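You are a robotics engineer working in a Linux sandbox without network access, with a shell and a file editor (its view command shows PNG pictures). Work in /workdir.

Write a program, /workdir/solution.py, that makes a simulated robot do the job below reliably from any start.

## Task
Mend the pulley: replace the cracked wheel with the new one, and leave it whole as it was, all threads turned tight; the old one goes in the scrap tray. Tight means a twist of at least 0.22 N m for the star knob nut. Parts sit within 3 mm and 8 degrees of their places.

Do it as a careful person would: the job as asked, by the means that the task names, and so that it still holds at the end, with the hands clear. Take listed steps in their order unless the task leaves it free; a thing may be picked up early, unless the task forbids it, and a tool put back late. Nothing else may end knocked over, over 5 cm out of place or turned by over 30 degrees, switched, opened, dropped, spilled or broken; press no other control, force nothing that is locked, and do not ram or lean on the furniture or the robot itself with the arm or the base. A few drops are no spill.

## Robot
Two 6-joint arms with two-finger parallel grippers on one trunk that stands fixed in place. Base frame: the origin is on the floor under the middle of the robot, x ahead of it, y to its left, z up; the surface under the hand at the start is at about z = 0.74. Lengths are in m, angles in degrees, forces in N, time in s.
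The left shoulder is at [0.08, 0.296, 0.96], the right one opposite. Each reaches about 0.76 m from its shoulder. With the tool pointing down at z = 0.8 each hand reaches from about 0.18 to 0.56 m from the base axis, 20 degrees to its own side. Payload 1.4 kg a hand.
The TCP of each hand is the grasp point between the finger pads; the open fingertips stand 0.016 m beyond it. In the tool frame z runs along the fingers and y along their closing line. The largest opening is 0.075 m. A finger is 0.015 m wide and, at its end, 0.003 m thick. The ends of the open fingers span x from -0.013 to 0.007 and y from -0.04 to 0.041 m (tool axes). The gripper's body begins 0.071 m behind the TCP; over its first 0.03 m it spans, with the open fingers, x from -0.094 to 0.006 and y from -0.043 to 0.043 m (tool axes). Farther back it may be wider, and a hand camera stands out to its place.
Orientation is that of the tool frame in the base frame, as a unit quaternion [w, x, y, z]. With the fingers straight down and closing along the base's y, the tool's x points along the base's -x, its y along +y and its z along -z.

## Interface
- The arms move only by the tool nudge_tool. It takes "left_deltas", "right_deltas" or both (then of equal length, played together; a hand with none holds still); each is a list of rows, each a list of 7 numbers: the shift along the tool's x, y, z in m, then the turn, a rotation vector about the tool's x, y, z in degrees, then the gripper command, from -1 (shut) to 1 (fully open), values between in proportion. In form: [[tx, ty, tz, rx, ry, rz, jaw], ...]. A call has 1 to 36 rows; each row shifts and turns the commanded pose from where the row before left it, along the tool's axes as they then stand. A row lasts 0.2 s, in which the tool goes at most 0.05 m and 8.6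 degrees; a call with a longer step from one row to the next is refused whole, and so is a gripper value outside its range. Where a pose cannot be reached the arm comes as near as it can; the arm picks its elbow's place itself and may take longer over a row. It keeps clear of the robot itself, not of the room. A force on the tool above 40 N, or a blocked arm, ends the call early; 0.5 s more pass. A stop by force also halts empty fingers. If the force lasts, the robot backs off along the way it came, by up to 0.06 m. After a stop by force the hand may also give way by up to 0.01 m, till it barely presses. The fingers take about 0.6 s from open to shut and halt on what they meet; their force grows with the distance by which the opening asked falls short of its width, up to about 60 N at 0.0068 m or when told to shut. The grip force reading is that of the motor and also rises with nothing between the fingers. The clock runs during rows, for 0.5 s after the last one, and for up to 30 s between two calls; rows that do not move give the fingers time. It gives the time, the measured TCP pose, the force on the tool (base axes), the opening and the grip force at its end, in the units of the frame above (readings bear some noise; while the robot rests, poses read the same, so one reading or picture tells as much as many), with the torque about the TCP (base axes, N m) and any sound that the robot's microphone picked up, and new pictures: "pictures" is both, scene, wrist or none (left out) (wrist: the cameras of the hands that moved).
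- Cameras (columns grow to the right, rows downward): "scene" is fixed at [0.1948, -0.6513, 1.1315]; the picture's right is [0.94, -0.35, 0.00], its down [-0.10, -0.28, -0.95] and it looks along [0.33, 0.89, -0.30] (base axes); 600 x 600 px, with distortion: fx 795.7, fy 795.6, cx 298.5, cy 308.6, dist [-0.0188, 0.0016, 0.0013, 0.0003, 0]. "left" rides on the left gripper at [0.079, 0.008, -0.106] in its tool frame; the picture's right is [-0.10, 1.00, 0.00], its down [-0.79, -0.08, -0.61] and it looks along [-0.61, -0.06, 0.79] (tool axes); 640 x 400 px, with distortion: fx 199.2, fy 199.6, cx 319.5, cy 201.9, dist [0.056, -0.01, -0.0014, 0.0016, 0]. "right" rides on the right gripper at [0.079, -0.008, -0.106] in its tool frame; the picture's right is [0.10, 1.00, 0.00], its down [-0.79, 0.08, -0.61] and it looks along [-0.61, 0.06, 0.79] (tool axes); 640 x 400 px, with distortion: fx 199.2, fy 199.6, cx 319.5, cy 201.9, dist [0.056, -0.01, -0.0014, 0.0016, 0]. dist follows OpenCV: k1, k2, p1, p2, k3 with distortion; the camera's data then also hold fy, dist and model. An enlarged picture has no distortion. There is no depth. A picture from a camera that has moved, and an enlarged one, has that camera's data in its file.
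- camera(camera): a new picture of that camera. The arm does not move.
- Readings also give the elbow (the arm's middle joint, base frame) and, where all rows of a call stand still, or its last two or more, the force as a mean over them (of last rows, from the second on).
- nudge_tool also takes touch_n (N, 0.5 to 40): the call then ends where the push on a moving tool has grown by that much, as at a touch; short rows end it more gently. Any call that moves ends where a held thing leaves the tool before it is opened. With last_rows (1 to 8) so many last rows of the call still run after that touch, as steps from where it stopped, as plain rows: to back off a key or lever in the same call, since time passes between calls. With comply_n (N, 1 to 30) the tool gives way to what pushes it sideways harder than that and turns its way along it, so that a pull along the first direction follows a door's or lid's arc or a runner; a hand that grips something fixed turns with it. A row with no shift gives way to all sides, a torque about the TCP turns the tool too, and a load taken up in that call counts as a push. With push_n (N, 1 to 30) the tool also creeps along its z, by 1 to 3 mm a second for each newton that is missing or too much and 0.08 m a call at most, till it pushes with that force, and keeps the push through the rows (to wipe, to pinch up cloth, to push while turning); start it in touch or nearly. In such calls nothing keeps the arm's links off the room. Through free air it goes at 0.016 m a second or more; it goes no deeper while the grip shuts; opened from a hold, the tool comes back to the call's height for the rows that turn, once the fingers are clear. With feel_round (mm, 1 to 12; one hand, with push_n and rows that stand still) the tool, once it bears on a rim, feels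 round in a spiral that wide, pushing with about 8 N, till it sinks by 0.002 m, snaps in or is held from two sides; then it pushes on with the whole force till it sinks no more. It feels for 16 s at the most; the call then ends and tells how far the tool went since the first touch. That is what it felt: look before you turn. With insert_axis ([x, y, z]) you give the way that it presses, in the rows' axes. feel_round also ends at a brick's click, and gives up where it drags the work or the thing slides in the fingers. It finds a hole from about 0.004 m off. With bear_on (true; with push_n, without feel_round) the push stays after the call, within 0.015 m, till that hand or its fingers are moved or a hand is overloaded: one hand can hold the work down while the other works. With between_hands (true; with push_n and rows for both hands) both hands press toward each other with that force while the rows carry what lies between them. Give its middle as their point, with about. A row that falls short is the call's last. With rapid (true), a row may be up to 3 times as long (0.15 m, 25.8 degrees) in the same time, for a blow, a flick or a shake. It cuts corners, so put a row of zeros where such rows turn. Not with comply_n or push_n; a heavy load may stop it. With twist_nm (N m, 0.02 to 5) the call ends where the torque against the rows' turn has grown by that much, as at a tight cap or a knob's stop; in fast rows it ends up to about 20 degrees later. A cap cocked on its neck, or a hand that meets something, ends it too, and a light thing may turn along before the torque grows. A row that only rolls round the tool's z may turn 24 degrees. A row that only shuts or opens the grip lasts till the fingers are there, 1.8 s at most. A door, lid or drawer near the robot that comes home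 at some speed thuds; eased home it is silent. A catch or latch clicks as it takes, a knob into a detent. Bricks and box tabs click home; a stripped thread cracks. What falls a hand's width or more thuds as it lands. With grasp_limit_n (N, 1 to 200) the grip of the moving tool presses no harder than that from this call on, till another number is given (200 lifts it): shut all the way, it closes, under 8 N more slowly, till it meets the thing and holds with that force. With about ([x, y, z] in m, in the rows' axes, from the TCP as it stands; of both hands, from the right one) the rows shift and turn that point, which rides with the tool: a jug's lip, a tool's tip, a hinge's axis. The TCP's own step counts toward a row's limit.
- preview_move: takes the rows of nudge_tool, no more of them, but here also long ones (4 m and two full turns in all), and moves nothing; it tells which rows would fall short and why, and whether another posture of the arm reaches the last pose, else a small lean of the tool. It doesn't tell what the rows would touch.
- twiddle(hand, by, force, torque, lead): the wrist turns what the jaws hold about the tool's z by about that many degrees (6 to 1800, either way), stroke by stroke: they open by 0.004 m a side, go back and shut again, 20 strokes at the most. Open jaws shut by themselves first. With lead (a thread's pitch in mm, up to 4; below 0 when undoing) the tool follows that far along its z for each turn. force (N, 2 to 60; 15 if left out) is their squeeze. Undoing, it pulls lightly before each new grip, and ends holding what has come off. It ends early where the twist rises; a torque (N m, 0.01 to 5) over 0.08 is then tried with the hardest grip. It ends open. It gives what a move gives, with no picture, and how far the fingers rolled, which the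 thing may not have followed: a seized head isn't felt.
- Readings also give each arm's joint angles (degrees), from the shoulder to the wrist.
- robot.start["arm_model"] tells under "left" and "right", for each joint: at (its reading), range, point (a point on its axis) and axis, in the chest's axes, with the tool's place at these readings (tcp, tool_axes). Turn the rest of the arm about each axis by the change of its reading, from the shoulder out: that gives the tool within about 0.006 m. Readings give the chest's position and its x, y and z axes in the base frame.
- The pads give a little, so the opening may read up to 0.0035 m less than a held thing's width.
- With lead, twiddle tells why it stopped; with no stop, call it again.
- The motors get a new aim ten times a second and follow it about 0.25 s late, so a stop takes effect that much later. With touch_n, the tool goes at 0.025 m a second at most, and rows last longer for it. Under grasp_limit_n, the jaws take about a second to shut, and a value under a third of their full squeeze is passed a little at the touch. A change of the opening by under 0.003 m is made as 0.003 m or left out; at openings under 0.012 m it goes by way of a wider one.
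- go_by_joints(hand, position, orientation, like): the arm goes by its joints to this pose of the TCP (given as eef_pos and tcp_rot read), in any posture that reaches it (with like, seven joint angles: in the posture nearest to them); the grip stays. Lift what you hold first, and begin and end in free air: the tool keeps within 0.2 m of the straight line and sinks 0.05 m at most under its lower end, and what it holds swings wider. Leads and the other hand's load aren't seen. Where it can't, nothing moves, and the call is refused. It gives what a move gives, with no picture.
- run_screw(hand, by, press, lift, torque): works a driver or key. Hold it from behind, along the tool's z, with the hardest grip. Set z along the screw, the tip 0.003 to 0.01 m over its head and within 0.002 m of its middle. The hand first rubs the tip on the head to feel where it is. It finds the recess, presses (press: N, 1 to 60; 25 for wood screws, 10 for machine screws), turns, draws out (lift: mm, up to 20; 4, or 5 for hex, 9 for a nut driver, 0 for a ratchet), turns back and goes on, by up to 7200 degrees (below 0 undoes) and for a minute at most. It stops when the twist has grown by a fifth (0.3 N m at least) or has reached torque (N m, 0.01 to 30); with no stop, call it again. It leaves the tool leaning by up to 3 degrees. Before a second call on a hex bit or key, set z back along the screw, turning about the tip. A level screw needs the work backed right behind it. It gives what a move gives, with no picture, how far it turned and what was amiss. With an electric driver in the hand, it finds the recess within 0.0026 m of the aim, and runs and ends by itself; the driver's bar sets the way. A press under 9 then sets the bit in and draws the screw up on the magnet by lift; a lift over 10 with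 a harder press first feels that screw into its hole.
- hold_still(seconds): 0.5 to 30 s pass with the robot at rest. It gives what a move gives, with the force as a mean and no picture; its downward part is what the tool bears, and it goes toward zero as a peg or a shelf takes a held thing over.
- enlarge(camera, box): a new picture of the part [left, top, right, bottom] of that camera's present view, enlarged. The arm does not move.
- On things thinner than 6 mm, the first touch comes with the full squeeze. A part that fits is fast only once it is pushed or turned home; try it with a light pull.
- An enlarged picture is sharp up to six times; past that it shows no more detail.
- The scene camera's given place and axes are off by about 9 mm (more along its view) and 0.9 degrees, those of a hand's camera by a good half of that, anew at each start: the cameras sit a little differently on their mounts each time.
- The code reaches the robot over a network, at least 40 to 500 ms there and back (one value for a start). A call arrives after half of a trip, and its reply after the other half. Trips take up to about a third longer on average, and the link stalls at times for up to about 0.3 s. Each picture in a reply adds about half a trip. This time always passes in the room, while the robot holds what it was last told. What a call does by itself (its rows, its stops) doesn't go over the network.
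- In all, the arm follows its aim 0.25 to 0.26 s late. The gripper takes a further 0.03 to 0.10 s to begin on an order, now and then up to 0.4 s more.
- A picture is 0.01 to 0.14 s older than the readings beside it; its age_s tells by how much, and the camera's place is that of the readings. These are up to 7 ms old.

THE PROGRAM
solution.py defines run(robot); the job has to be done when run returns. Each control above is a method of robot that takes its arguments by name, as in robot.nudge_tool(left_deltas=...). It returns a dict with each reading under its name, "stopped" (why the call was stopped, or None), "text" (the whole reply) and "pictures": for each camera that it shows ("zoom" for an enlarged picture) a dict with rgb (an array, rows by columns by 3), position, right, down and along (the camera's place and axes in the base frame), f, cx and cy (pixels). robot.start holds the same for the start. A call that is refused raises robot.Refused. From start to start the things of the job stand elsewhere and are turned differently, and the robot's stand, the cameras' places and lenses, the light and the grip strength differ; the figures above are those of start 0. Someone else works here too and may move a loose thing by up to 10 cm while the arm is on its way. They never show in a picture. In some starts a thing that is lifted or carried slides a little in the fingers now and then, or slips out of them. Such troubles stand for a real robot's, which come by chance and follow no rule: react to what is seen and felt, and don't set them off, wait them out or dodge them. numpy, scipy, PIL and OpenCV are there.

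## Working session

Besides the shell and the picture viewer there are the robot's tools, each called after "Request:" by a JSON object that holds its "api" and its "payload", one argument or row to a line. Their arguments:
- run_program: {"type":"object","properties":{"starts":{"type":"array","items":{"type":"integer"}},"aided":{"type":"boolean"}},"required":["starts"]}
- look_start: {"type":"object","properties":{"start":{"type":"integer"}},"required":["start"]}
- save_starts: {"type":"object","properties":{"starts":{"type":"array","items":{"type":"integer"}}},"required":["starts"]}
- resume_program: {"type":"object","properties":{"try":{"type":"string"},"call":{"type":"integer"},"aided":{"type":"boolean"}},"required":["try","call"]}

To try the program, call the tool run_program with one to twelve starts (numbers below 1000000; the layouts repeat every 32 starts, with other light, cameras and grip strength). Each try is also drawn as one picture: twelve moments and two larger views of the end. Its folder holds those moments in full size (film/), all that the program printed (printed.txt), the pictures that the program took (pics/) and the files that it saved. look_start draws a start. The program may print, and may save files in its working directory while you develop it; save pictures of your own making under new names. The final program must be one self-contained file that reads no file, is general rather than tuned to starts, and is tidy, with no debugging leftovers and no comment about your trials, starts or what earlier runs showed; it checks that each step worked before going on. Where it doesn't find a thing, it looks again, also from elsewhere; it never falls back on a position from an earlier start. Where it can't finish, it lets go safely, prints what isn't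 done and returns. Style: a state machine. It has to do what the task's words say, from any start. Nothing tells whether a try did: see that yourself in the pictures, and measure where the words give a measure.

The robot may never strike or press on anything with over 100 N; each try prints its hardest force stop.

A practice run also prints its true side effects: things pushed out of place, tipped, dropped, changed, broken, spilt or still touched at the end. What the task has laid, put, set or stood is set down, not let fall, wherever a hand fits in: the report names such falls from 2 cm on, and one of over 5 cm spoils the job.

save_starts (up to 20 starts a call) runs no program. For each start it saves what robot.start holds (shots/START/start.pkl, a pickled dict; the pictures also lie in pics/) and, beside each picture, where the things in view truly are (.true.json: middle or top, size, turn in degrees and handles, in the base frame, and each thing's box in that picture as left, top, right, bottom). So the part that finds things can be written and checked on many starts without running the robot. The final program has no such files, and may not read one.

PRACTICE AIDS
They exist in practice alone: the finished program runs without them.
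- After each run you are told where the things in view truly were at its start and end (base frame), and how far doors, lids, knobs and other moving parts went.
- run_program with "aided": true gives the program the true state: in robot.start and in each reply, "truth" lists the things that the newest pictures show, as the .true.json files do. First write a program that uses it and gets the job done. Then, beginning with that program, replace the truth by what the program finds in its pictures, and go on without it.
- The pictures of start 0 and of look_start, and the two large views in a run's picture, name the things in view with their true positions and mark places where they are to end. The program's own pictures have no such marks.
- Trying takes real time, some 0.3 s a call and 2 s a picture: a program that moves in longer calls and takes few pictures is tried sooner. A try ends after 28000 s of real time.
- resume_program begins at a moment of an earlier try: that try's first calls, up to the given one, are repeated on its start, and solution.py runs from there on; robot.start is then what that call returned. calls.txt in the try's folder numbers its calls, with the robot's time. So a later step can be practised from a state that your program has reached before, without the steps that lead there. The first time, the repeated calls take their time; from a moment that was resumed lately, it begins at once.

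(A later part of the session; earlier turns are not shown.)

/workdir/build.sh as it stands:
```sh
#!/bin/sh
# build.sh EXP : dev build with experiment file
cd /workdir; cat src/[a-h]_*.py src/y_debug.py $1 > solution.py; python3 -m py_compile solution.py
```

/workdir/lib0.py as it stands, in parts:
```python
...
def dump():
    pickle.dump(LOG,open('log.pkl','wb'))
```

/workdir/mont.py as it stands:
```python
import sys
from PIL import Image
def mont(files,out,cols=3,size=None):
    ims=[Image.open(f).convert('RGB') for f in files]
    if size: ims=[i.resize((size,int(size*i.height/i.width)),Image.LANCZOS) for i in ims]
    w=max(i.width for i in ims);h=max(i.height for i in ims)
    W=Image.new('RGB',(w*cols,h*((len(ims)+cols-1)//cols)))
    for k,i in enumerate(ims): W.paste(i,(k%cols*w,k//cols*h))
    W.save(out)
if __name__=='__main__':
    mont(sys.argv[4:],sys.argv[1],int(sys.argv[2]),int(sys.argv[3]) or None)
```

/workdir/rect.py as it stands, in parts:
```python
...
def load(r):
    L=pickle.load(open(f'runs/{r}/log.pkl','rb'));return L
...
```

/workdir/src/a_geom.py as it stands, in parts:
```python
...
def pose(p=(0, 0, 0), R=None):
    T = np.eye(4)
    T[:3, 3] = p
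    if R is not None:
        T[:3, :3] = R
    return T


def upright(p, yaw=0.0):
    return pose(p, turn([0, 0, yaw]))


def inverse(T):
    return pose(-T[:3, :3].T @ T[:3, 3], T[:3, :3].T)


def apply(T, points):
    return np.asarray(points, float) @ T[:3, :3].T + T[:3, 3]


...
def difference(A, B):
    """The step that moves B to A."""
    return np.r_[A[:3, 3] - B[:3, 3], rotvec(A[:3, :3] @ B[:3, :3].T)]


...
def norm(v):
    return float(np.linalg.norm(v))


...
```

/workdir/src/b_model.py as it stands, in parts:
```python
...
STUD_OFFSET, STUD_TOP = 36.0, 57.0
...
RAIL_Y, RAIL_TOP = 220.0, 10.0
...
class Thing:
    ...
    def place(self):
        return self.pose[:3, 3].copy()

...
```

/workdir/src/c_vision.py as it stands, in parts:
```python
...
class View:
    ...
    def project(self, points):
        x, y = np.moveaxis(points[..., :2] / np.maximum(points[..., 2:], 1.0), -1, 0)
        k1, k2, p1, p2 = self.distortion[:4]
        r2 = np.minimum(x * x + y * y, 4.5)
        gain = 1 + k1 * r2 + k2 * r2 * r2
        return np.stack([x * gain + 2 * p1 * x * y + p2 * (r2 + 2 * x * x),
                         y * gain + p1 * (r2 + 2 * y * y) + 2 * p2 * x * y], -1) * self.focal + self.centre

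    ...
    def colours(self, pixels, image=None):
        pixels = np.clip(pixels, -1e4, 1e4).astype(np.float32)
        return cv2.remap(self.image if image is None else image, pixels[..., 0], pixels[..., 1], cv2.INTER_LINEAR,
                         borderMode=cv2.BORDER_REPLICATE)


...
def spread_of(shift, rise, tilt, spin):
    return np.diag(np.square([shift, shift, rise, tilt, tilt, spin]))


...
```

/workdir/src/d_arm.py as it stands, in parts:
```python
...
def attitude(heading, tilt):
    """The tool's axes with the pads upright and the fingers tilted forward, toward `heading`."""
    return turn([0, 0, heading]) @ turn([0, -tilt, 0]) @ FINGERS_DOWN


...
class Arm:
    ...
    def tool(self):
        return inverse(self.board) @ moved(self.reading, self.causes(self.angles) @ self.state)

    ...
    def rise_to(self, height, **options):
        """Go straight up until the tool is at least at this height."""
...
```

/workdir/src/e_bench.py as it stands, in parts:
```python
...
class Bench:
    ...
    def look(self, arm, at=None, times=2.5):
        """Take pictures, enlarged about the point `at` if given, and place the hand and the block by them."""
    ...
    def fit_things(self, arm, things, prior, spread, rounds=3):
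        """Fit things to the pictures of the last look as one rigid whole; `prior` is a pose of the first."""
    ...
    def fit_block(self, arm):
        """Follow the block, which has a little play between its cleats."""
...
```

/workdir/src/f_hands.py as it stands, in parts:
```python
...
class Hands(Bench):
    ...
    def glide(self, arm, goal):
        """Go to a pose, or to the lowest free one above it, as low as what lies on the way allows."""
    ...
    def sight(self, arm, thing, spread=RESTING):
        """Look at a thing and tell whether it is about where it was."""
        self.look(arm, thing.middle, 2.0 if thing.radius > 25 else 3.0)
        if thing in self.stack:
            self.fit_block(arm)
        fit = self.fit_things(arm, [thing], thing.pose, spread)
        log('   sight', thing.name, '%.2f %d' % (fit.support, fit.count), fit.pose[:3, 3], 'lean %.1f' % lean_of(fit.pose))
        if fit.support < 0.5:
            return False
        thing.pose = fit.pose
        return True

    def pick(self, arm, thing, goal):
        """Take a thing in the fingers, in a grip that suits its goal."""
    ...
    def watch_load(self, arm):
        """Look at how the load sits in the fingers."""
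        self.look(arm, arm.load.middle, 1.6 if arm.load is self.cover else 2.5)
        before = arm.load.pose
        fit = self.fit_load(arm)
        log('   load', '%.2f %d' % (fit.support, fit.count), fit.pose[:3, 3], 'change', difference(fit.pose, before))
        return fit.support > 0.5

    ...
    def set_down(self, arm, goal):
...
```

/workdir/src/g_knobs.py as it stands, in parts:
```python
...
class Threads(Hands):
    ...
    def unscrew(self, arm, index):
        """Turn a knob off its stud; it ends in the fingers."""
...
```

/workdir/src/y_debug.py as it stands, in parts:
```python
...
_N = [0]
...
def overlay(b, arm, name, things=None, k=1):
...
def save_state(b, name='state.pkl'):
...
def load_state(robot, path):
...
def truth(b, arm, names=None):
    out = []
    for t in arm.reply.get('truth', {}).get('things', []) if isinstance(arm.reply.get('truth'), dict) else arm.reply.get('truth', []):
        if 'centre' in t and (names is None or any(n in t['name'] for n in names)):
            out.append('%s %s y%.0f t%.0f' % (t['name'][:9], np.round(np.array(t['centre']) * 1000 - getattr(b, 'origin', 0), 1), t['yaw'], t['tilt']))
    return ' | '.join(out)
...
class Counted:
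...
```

```bash
cd /workdir && python3 mont.py /tmp/m.png 2 640 $(ls runs/016_start3/pics/*zoom.png | tail -2) $(ls runs/016_start11/pics/*zoom.png | tail -2)
```

```text
(no output)
```

View /tmp/m.png

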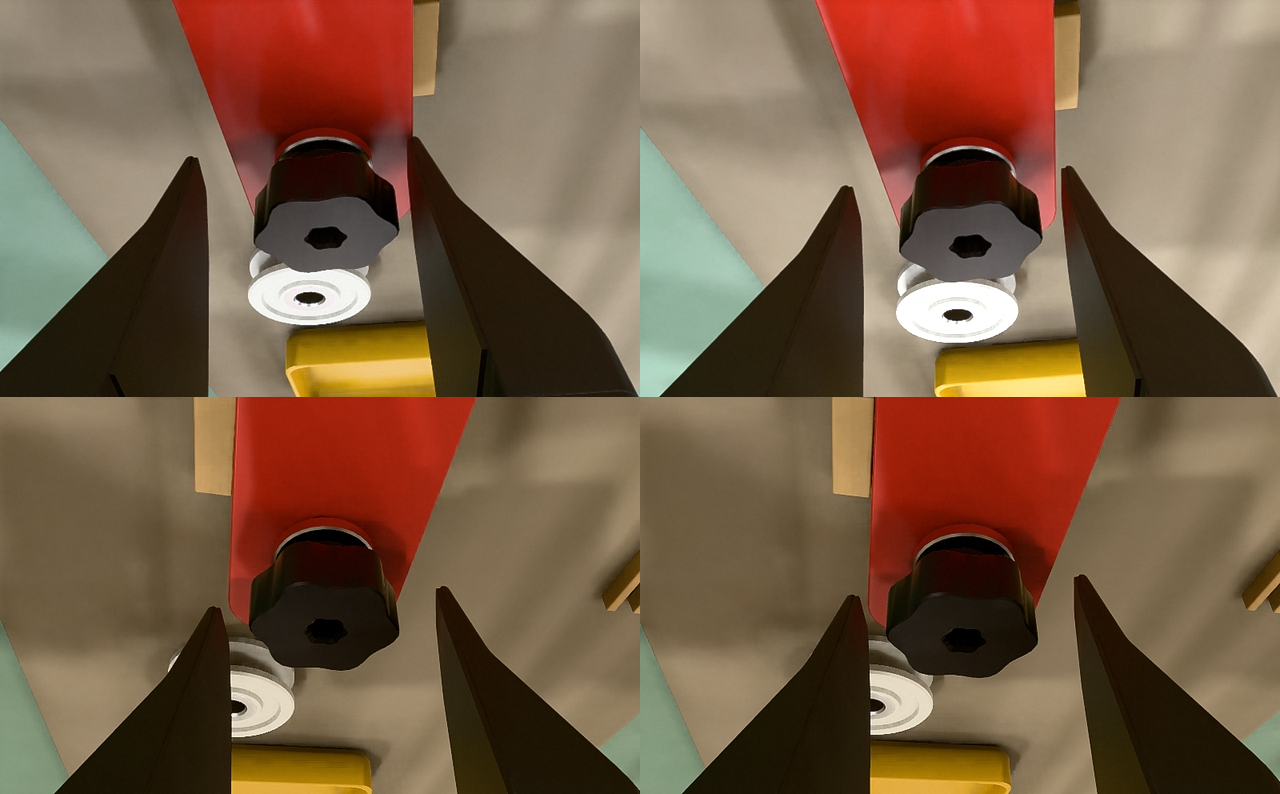

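```bash
cd /workdir && cat >> src/y_debug.py <<'EOF'
_fit_things = Bench.fit_things
_weak = [0]
def _watched(self, arm, things, prior, spread, **k):
    fit = _fit_things(self, arm, things, prior, spread, **k)
    if fit.support < 0.6 and _weak[0] < 8 and self.robot is not None and not k:
        _weak[0] += 1
        save_state(self, 'weak%d.pkl' % _weak[0])
        pickle.dump((arm.side, [t.name for t in things], prior, spread), open('weak%d.args' % _weak[0], 'wb'))
    return fit
Bench.fit_things = _watched
def guarded(f):
    def run(robot):
        import traceback
        try: f(robot)
        except Exception as e:
            log(traceback.format_exc()); print('EXC', repr(e)[:200])
            b = _B[0]
            save_state(b, 'exc.pkl'); overlay(b, b.left if _B[1] == 'left' else b.right, 'exc')
    return run
_B = [None, 'left']
_look = Bench.look
def _noted(self, arm, *a, **k):
    _B[:] = self, arm.side
    before = arm.tool
    fit = _look(self, arm, *a, **k)
    d = difference(arm.tool, before)
    if fit.support < 0.7 or norm(d[:3]) > 2: log('   (look %.2f %d' % (fit.support, fit.count), d, ')')
    return fit
Bench.look = _noted
EOF
cat > off.py <<'EOF'
import glob,os,sys
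os.makedirs('/tmp/off',exist_ok=True); 
for f in sorted(glob.glob('/workdir/src/[a-h]_*.py')): exec(compile(open(f).read(),f,'exec'))
os.chdir('/tmp/off'); exec(compile(open('/workdir/src/y_debug.py').read(),'y_debug','exec'))
log=print
def ov(b,arm,out='/tmp/m.png',things=None,k=1):
    overlay(b,arm,'x',things,k); os.replace('o%03d_x.png'%_N[0],out)
EOF
cat > exp.py <<'EOF'
@guarded
def run(robot):
    robot=Counted(robot,100)
    b=load_state(robot,'/workdir/runs/016_start3/k0.pkl');L=b.left
    spots=[(-75,y) for y in (170,115,60,10,-40)]
    b.set_down(L,upright((*spots[0],0)))
    b.unscrew(L,1); save_state(b,'k1.pkl')
    b.set_down(L,upright((*spots[1],0)))
    save_state(b,'s1.pkl')
EOF
./build.sh exp.py
```

```text
(no output)
```

Request:
{"api": "resume_program", "payload": {
  "try": "016_start3",
  "call": 100,
  "aided": true
}}

```text
start 3: the program ran to its end; ended at 420 s after 113 calls; force stops 0; side effects: none; picture: runs/017_start3/film.png
truly, at the start (base frame, m): small black wheel middle [0.505, 0.034, 0.768], turned -90.0 degrees; new wheel middle [0.485, -0.095, 0.759], turned -90.0 degrees; pulley block cover middle [0.505, 0.07, 0.793], turned -90.0 degrees; thick washer middle [0.505, 0.106, 0.798], turned -90.0 degrees; thick washer middle [0.505, 0.034, 0.798], turned -90.0 degrees; star knob nut middle [0.505, 0.106, 0.81], turned -90.0 degrees; star knob nut middle [0.505, 0.034, 0.81], turned -90.0 degrees; cracked wheel middle [0.505, 0.106, 0.768], turned -90.0 degrees; scrap top [0.515, -0.22, 0.753], turned -90.0 degrees; pulley block base middle [0.505, 0.07, 0.778], turned -90.0 degrees; scrap tray middle [0.515, -0.22, 0.761], turned -90.0 degrees; pulley project board middle [0.55, 0.07, 0.749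], turned -90.0 degrees
truly, at the end (base frame, m): small black wheel middle [0.504, 0.034, 0.768], turned -90.0 degrees; new wheel middle [0.485, -0.095, 0.759], turned -90.0 degrees; pulley block cover middle [0.505, 0.07, 0.793], turned -91.0 degrees; brass spacer middle [0.504, 0.106, 0.784], turned -90.0 degrees; thick washer middle [0.505, 0.106, 0.798], turned -91.0 degrees; thick washer middle [0.504, 0.034, 0.798], turned -91.0 degrees; star knob nut middle [0.43, 0.241, 0.759], turned -26.0 degrees; star knob nut middle [0.426, 0.187, 0.759], turned -38.0 degrees; cracked wheel middle [0.504, 0.106, 0.768], turned -90.0 degrees; scrap top [0.515, -0.22, 0.753], turned -90.0 degrees; pulley block base middle [0.504, 0.07, 0.778], turned -90.0 degrees; pulley project board middle [0.55, 0.07, 0.749], turned -90.0 degrees; scrap tray middle [0.515, -0.22, 0.761], turned -90.0 degrees; pulley block leaflet middle [0.846, 0.038, 0.873], turned -90.0 degrees
```

```bash
cd /workdir; grep -v "gap\|stroke" runs/017_start3/log.txt | cut -c1-140; cat > t9.py <<'EOF'
exec(open('/workdir/off.py').read())
p=sys.argv[1]
b=load_state(None,p+'.pkl'); side,names,prior,spread=pickle.load(open(p+'.args','rb'))
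arm=getattr(b,side); things=[t for n in names for t in b.things if t.name==n]
f=b.fit_things(arm,things,prior,spread); print(names,f.support,f.count,difference(f.pose,prior),np.sqrt(np.diag(f.spread)))
things[0].pose=f.pose
b.views=b.views[-1:]
ov(b,arm,k=2)
EOF
ls runs/017_start3/*.args && python3 t9.py /workdir/runs/017_start3/weak1
```

```text
   load 0.92 190 [-77.44 170.4   10.87] change [ 1.47 -0.29 -0.68 -0.07 -1.5  -0.35]
   down [-73.94 169.53   6.23] F [-2.   0.5  1.8] strain [ 4.06 -0.64 -0.41]
   down [-74.23 169.38   0.13] F [-5.3 -0.3  1.4] strain [ 3.39 -1.48 -1.97]
   down [-73.99 170.23  -2.01] F [-0.1 -0.1  3.7] strain [ 2.59 -1.96 -2.87]
   set down above -2.0
   sight knob 1 0.86 238 [-74.88 170.45  -0.07] lean 0.1
unscrew 1 -31.583599227632345 120 18
   sight knob 2 0.85 238 [  0.27 -36.3   50.86] lean 0.2
   sight knob 2 0.70 254 [  1.06 -36.16  50.62] lean 0.4
   sight knob 2 0.77 252 [  0.21 -36.11  51.37] lean 0.3
   sight knob 2 0.78 250 [  0.06 -35.81  52.03] lean 0.2
   (look 1.00 186 [ 1.25  1.65  0.16 -0.15 -0.07  0.36] )
   sight knob 2 0.79 252 [  0.19 -36.1   52.09] lean 0.2
   sight knob 2 0.80 252 [  0.24 -36.03  52.63] lean 0.3
   sight knob 2 0.82 252 [  0.24 -35.95  53.16] lean 0.2
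   sight knob 2 0.82 254 [ -0.08 -36.03  53.48] lean 0.2
   sight knob 2 0.81 252 [  0.26 -36.07  53.92] lean 0.1
   sight knob 2 0.84 254 [  0.24 -36.1   54.2 ] lean 0.3
   sight knob 2 0.85 252 [  0.15 -36.01  54.71] lean 0.2
   sight knob 2 0.86 252 [  0.26 -35.89  54.92] lean 0.3
   pull 1.3 [-4.8  2.9 -5.1]
   sight knob 2 0.87 254 [  0.02 -35.92  55.49] lean 0.4
   pull 0.9 [-3.2  2.6 -4.3]
   sight knob 2 0.88 254 [ -0.88 -36.1   56.09] lean 0.5
   pull 10.4 [-1.7  2.2 -1. ]
STATE k1.pkl call 205
   load 0.80 206 [-74.23 115.54  12.79] change [ 0.14 -0.19 -0.35 -0.53 -0.33  0.06]
   down [-74.99 115.68   6.34] F [-0.1 -1.2  0.2] strain [-1.4  -4.   -2.55]
   down [-77.66 116.33  -1.4 ] F [-0.5 -0.5  2.2] strain [ 1.3  -4.84 -2.53]
   set down above -1.4
   sight knob 2 0.91 238 [-78.28 117.32  -0.16] lean 0.3
STATE s1.pkl call 213ls: cannot access 'runs/017_start3/*.args': No such file or directory
```

```bash
cd /workdir && python3 - <<'EOF'
s=open('src/f_hands.py').read()
s=s.replace("""        fit = self.fit_things(arm, [thing], thing.pose, spread)
        log('   sight'""","""        fit = self.fit_things(arm, [thing], thing.pose, spread)
        if fit.support < 0.7:
            fit = max(fit, self.fit_things(arm, [thing], thing.pose, spread + spread_of(3, 0.5, 0, 10)),
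                      key=lambda fit: fit.support)
        log('   sight'""")
open('src/f_hands.py','w').write(s)
EOF
cat > exp.py <<'EOF'
@guarded
def run(robot):
    robot=Counted(robot,213)
    b=load_state(robot,'/workdir/runs/017_start3/s1.pkl');L=b.left
    def survey(tag,at,times=4):
        for p,h,t in [((-25,20,85),-20,14),((0,50,85),-70,22)]:
            L.jaw=75;b.glide(L,pose(np.array(p)+(0,at[1]-36,0),attitude(h,t))); b.look(L,at,times); b.fit_block(L); overlay(b,L,tag); save_state(b,'v_%s%d.pkl'%(tag,-h))
    survey('washer',(0,36,50),5)
    for th,goal in [(b.washers[0],upright((-75,60,0))),(b.washers[1],upright((-75,5,0))),(b.cover,upright((0,RAIL_Y,RAIL_TOP))),(b.spacers[0],upright((-75,-50,0))),(b.old_wheel,upright((-70,-110,0)))]:
        b.pick(L,th,goal)
        L.rise_to(L.tool[2,3]+STUD_TOP+4-th.place[2],picture=True); b.watch_load(L); overlay(b,L,'held')
        b.set_down(L,goal); overlay(b,L,'down'); log(truth(b,L,[th.name[:5],'base']))
        save_state(b,'s_%s.pkl'%th.name.replace(' ',''))
        if th is not b.washers[0]: survey(th.name.replace(' ',''),(0,36,35),3.5)
    save_state(b,'s2.pkl')
EOF
./build.sh exp.py
```

```text
(no output)
```

Request:
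{"api": "resume_program", "payload": {
  "try": "017_start3",
  "call": 213,
  "aided": true
}}

```text
start 3: the program ran to its end; ended at 645 s after 164 calls; force stops 0; side effects: none; picture: runs/018_start3/film.png
truly, at the start (base frame, m): small black wheel middle [0.505, 0.034, 0.768], turned -90.0 degrees; new wheel middle [0.485, -0.095, 0.759], turned -90.0 degrees; pulley block cover middle [0.505, 0.07, 0.793], turned -90.0 degrees; thick washer middle [0.505, 0.106, 0.798], turned -90.0 degrees; thick washer middle [0.505, 0.034, 0.798], turned -90.0 degrees; star knob nut middle [0.505, 0.106, 0.81], turned -90.0 degrees; star knob nut middle [0.505, 0.034, 0.81], turned -90.0 degrees; cracked wheel middle [0.505, 0.106, 0.768], turned -90.0 degrees; scrap top [0.515, -0.22, 0.753], turned -90.0 degrees; pulley block base middle [0.505, 0.07, 0.778], turned -90.0 degrees; scrap tray middle [0.515, -0.22, 0.761], turned -90.0 degrees; pulley project board middle [0.55, 0.07, 0.749], turned -90.0 degrees
truly, at the end (base frame, m): small black wheel middle [0.504, 0.034, 0.768], turned -90.0 degrees; new wheel middle [0.485, -0.095, 0.759], turned -90.0 degrees; pulley block cover middle [0.505, 0.289, 0.761], turned -90.0 degrees; brass spacer middle [0.429, 0.022, 0.755], turned -106.0 degrees; thick washer middle [0.43, 0.13, 0.751], turned -97.0 degrees; brass spacer middle [0.504, 0.034, 0.784], turned -90.0 degrees; thick washer middle [0.428, 0.077, 0.751], turned -91.0 degrees; star knob nut middle [0.43, 0.241, 0.759], turned -26.0 degrees; star knob nut middle [0.426, 0.187, 0.759], turned -38.0 degrees; cracked wheel middle [0.435, -0.041, 0.759], turned -86.0 degrees; scrap top [0.515, -0.22, 0.753], turned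 -90.0 degrees; pulley block base middle [0.504, 0.07, 0.778], turned -90.0 degrees; pulley project board middle [0.55, 0.07, 0.749], turned -90.0 degrees; pulley block leaflet middle [0.846, 0.038, 0.873], turned -90.0 degrees; scrap tray middle [0.515, -0.22, 0.761], turned -90.0 degrees
```

```bash
cd /workdir && cut -c1-150 runs/018_start3/log.txt; ls runs/018_start3/o*.png | xargs -n1 basename | tr '\n' ' '
```

```text
STATE v_washer20.pkl call 216
STATE v_washer70.pkl call 218
pick washer 1 merit 10.0 heading -25 tilt 14
   sight washer 1 0.79 178 [-0.62 36.13 46.98] lean 0.1
   sight washer 1 0.79 180 [-0.63 36.09 46.95] lean 0.1
   sight washer 1 0.79 180 [-0.63 36.12 46.92] lean 0.2
   at [-0.38 -0.02  0.71  0.14  0.4  -0.05] F [-5.9  3.3  0.4]
   gap 23.7
   load 0.84 140 [-0.9  36.31 61.85] change [ 1.42 -0.67 -0.13 -0.48  0.87 -0.  ]
   load 0.98 140 [-71.64  63.57  21.83] change [ 0.67 -0.4  -0.62 -0.37 -0.35 -0.  ]
   down [-75.33  61.66  12.12] F [0.3 1.1 0. ] strain [-0.49 -7.41 -1.2 ]
   down [-75.08  59.33   1.81] F [-1.3  0.2  0.4] strain [-0.57 -6.29  0.1 ]
   down [-74.74  59.15  -0.75] F [-0.3 -0.2  1. ] strain [-0.99 -5.82 -0.66]
   down [-73.74  58.83  -1.23] F [ 0.6 -0.5  3.3] strain [-1.94 -4.93 -3.26]
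   set down above -1.2
   sight washer 1 0.78 194 [-75.17  60.14  -0.05] lean 0.0
thick was [430. 130. 751.] y-97 t0 | thick was [504.  34. 798.] y-91 t0 | pulley bl [504.  70. 778.] y-90 t0
STATE s_washer1.pkl call 242
pick washer 2 merit 10.0 heading -32 tilt 14
   sight washer 2 0.79 180 [ -1.17 -35.56  46.89] lean 0.1
   sight washer 2 0.76 180 [ -1.16 -35.74  46.85] lean 0.1
   sight washer 2 0.72 180 [ -1.1  -35.72  46.88] lean 0.2
   at [-0.09  0.12  0.28  0.04  0.31 -0.17] F [-1.6  0.7  1.7]
   gap 24.7
   load 0.90 150 [ -1.37 -36.61  63.12] change [ 0.85 -0.64 -0.61  0.15  1.57 -0.  ]
   load 0.98 148 [-71.21   5.09  20.08] change [ 0.5  -0.41 -0.62 -0.47 -1.25  0.  ]
   down [-76.14   7.58   9.76] F [-0.4  0.8  0. ] strain [-1.28 -6.34 -0.76]
   down [-76.95   6.05   0.81] F [-2.2  1.  -0.2] strain [ 0.29 -6.99 -0.86]
   down [-76.89   5.67  -0.85] F [-1.3  0.8  2.7] strain [ 1.32 -7.78 -2.16]
   set down above -0.9
   sight washer 2 0.74 194 [-77.48   7.82  -0.06] lean 0.0
thick was [430. 130. 751.] y-97 t0 | thick was [428.  77. 751.] y-91 t0 | pulley bl [504.  70. 778.] y-90 t0
STATE s_washer2.pkl call 266
STATE v_washer220.pkl call 269
STATE v_washer270.pkl call 271
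pick cover merit 9.1 heading -90 tilt 14
   sight cover 0.95 414 [-0.28  0.25 41.88] lean 0.0
   sight cover 0.94 410 [-0.25  0.34 41.94] lean 0.0
   sight cover 0.97 406 [-0.24  0.3  42.  ] lean 0.1
   at [-0.11 -0.51 -0.92  0.14  0.01  0.1 ] F [-1.1  1.1  0.3]
   gap 47.6
   load 0.95 358 [-1.84  1.11 62.69] change [-0.06  0.02 -0.66  0.06 -0.07  0.04]
   load 0.95 356 [ -2.33 224.5   30.33] change [ 0.06 -0.01 -0.01 -0.09 -0.12  0.14]
   down [  0.09 223.25  22.5 ] F [-5.6  1.3 -0.7] strain [ 4.02 -8.65  3.7 ]
   down [  1.08 218.78  14.15] F [-0.7  0.2 -1.5] strain [ 3.01 -7.03  3.  ]
   down [  0.65 219.2   10.46] F [4.5 0.  0.2] strain [ 2.68 -6.63  0.99]
   down [  0.21 218.95   9.49] F [-0.9  0.4  1.4] strain [ 2.53 -6.64 -1.21]
   down [  0.18 218.94   9.27] F [-0.5  0.6  2.1] strain [ 2.35 -5.59 -4.01]
   set down above -0.7
   sight cover 0.96 412 [ -0.08 218.9    9.93] lean 0.1
pulley bl [505. 289. 761.] y-90 t0 | pulley bl [504.  70. 778.] y-90 t0
STATE s_cover.pkl call 302
STATE v_cover20.pkl call 305
STATE v_cover70.pkl call 307
pick spacer 1 merit 10.0 heading -25 tilt 14
   sight spacer 1 0.80 166 [-1.7  36.52 29.48] lean 0.0
   sight spacer 1 0.81 170 [-1.85 36.53 29.47] lean 0.0
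   sight spacer 1 0.81 172 [-1.68 36.5  29.41] lean 0.0
   at [ 0.15 -0.53 -0.72  0.15 -0.01 -0.04] F [ 1.7 -0.9  0.8]
   gap 20.3
   load 0.75 132 [-1.6  36.35 63.42] change [ 1.33 -0.6  -0.41  0.35  1.42 -0.  ]
   load 0.83 134 [-70.39 -43.83  15.16] change [ 0.34 -0.36 -0.37 -0.04 -0.4  -0.  ]
   down [-75.15 -49.44   7.96] F [-0.6  0.4  0. ] strain [-0.96 -7.01 -1.49]
   down [-75.79 -49.21  -0.14] F [1.1 2.2 2.9] strain [-0.48 -7.53 -2.39]
   set down above -0.1
   sight spacer 1 0.83 196 [-76.56 -47.94  -0.1 ] lean 0.1
brass spa [429.  22. 755.] y-106 t0 | brass spa [504.  34. 784.] y-90 t0 | pulley bl [504.  70. 778.] y-90 t0
STATE s_spacer1.pkl call 336
STATE v_spacer120.pkl call 339
STATE v_spacer170.pkl call 341
pick cracked wheel merit 9.8 heading -40 tilt 14
STATE weak1.pkl call 343
STATE weak2.pkl call 343
   sight cracked wheel 0.52 390 [-1.24 38.21  8.75] lean 0.0
STATE weak3.pkl call 347
STATE weak4.pkl call 347
   sight cracked wheel 0.50 358 [-1.37 38.58  8.85] lean 0.0
STATE weak5.pkl call 350
STATE weak6.pkl call 350
   sight cracked wheel 0.47 324 [-1.41 35.54  9.18] lean 0.0
   at [-0.28 -0.62 -0.76  0.18  0.11 -0.1 ] F [-5.7  2.6  1. ]
   gap 55.9
STATE weak7.pkl call 360
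   load 0.42 352 [-3.81 31.29 63.59] change [-3.09 -2.36 -0.7  -4.47  3.34 -0.  ]
STATE weak8.pkl call 363
   load 0.41 356 [ -68.75 -107.08   20.2 ] change [-0.5  -0.64  0.98 -0.4   1.58  0.  ]
   down [ -70.12 -110.17   10.35] F [-1.3  1.6 -0.7] strain [ 0.12 -7.36  0.36]
   down [ -68.89 -111.36    3.4 ] F [-2.   2.8  0.1] strain [-0.99 -7.03 -1.44]
   down [ -69.24 -111.1     0.04] F [-2.3  2.7  0.8] strain [-1.32 -6.81 -2.85]
   down [ -69.28 -111.5     0.1 ] F [ 1.  -0.4  3.4] strain [-1.71 -6.08 -5.95]
   set down above 0.1
   sight cracked wheel 0.72 420 [ -69.6  -111.14   -0.87] lean 0.5
cracked w [435. -41. 759.] y-86 t0 | pulley bl [504.  70. 778.] y-90 t0
STATE s_crackedwheel.pkl call 371
STATE v_crackedwheel20.pkl call 375
STATE v_crackedwheel70.pkl call 377
STATE s2.pkl call 377
o001_washer.png o002_washer.png o003_held.png o004_down.png o005_held.png o006_down.png o007_washer2.png o008_washer2.png o009_held.png o010_down.png o011_cover.png o012_cover.png o013_held.png o014_down.png o015_spacer1.png o016_spacer1.png o017_held.png o018_down.png o019_crackedwheel.png o020_crackedwheel.png 
```

```bash
cd /workdir && cat > t10.py <<'EOF'
import cv2,sys,numpy as np
fs=sys.argv[1:]
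ims=[cv2.imread(f)[:,640:] for f in fs]
while len(ims)%2: ims.append(0*ims[0])
cv2.imwrite('/tmp/m.png',np.vstack([np.hstack(ims[i:i+2]) for i in range(0,len(ims),2)]))
EOF
python3 t10.py runs/018_start3/o0{01_washer,07_washer2,11_cover,15_spacer1,19_crackedwheel,20_crackedwheel}.png
```

```text
(no output)
```

View /tmp/m.png

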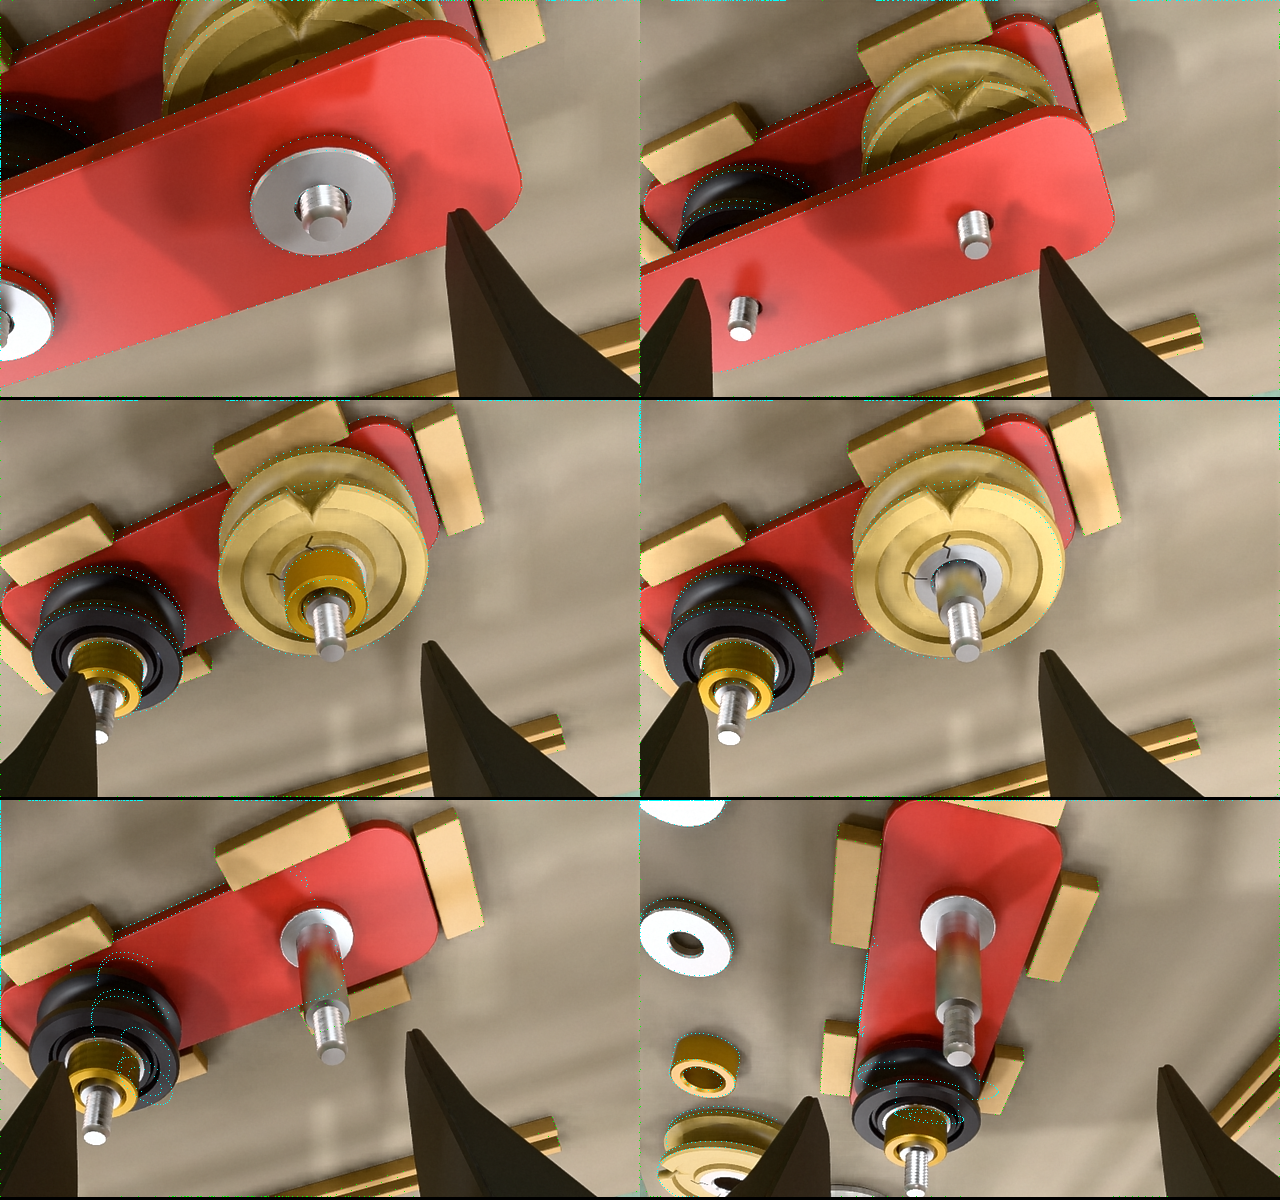

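```bash
cd /workdir && cat > t11.py <<'EOF'
exec(open('/workdir/off.py').read())
R='/workdir/runs/018_start3/'
b=load_state(None,R+'s2.pkl'); print('det',np.linalg.det(b.base.pose[:3,:3]))
ims=[]
for name,c,z in [('v_washer20',(-.6,36.1),51),('v_washer220',(-.6,36.1),47),('v_cover20',(-1.7,36.5),41.5),('v_spacer120',(-1,36),29),('v_spacer120',(-1,36),42),('v_crackedwheel20',(-1,36),9),('v_crackedwheel20',(-1,36),57),('s_cover',(0,183),15),('s_spacer1',(-76.56,-47.94),12),('s_washer1',(-75.17,60.14),4),('s_crackedwheel',(-69.6,-111.1),20),('v_cover20',(-1,-36),29)]:
    b=load_state(None,R+name+'.pkl'); cam=b.left.camera; v=b.views[-1]
    half=32 if z in(29,20) else 16
    ax=np.linspace(-half,half,321); g=np.stack([*np.meshgrid(c[0]+ax,c[1]+ax),np.full((321,321),z)],-1)
    im=v.colours(v.project(apply(inverse(cam),g)),v.rgb)[:,:,::-1].copy()
    for t in range(-half,half+1,2):
        x=int(160+t*160/half); l=6 if t%10==0 else 2; cv2.line(im,(x,160-l),(x,160+l),(0,255,0)); cv2.line(im,(160-l,x),(160+l,x),(0,255,0))
    cv2.putText(im,'%s z%g'%(name,z),(3,14),0,0.45,(255,0,0)); ims.append(im)
cv2.imwrite('/tmp/m.png',np.vstack([np.hstack(ims[i:i+4]) for i in range(0,12,4)]))
EOF
python3 t11.py
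```

```text
det 0.3313210570254186
```

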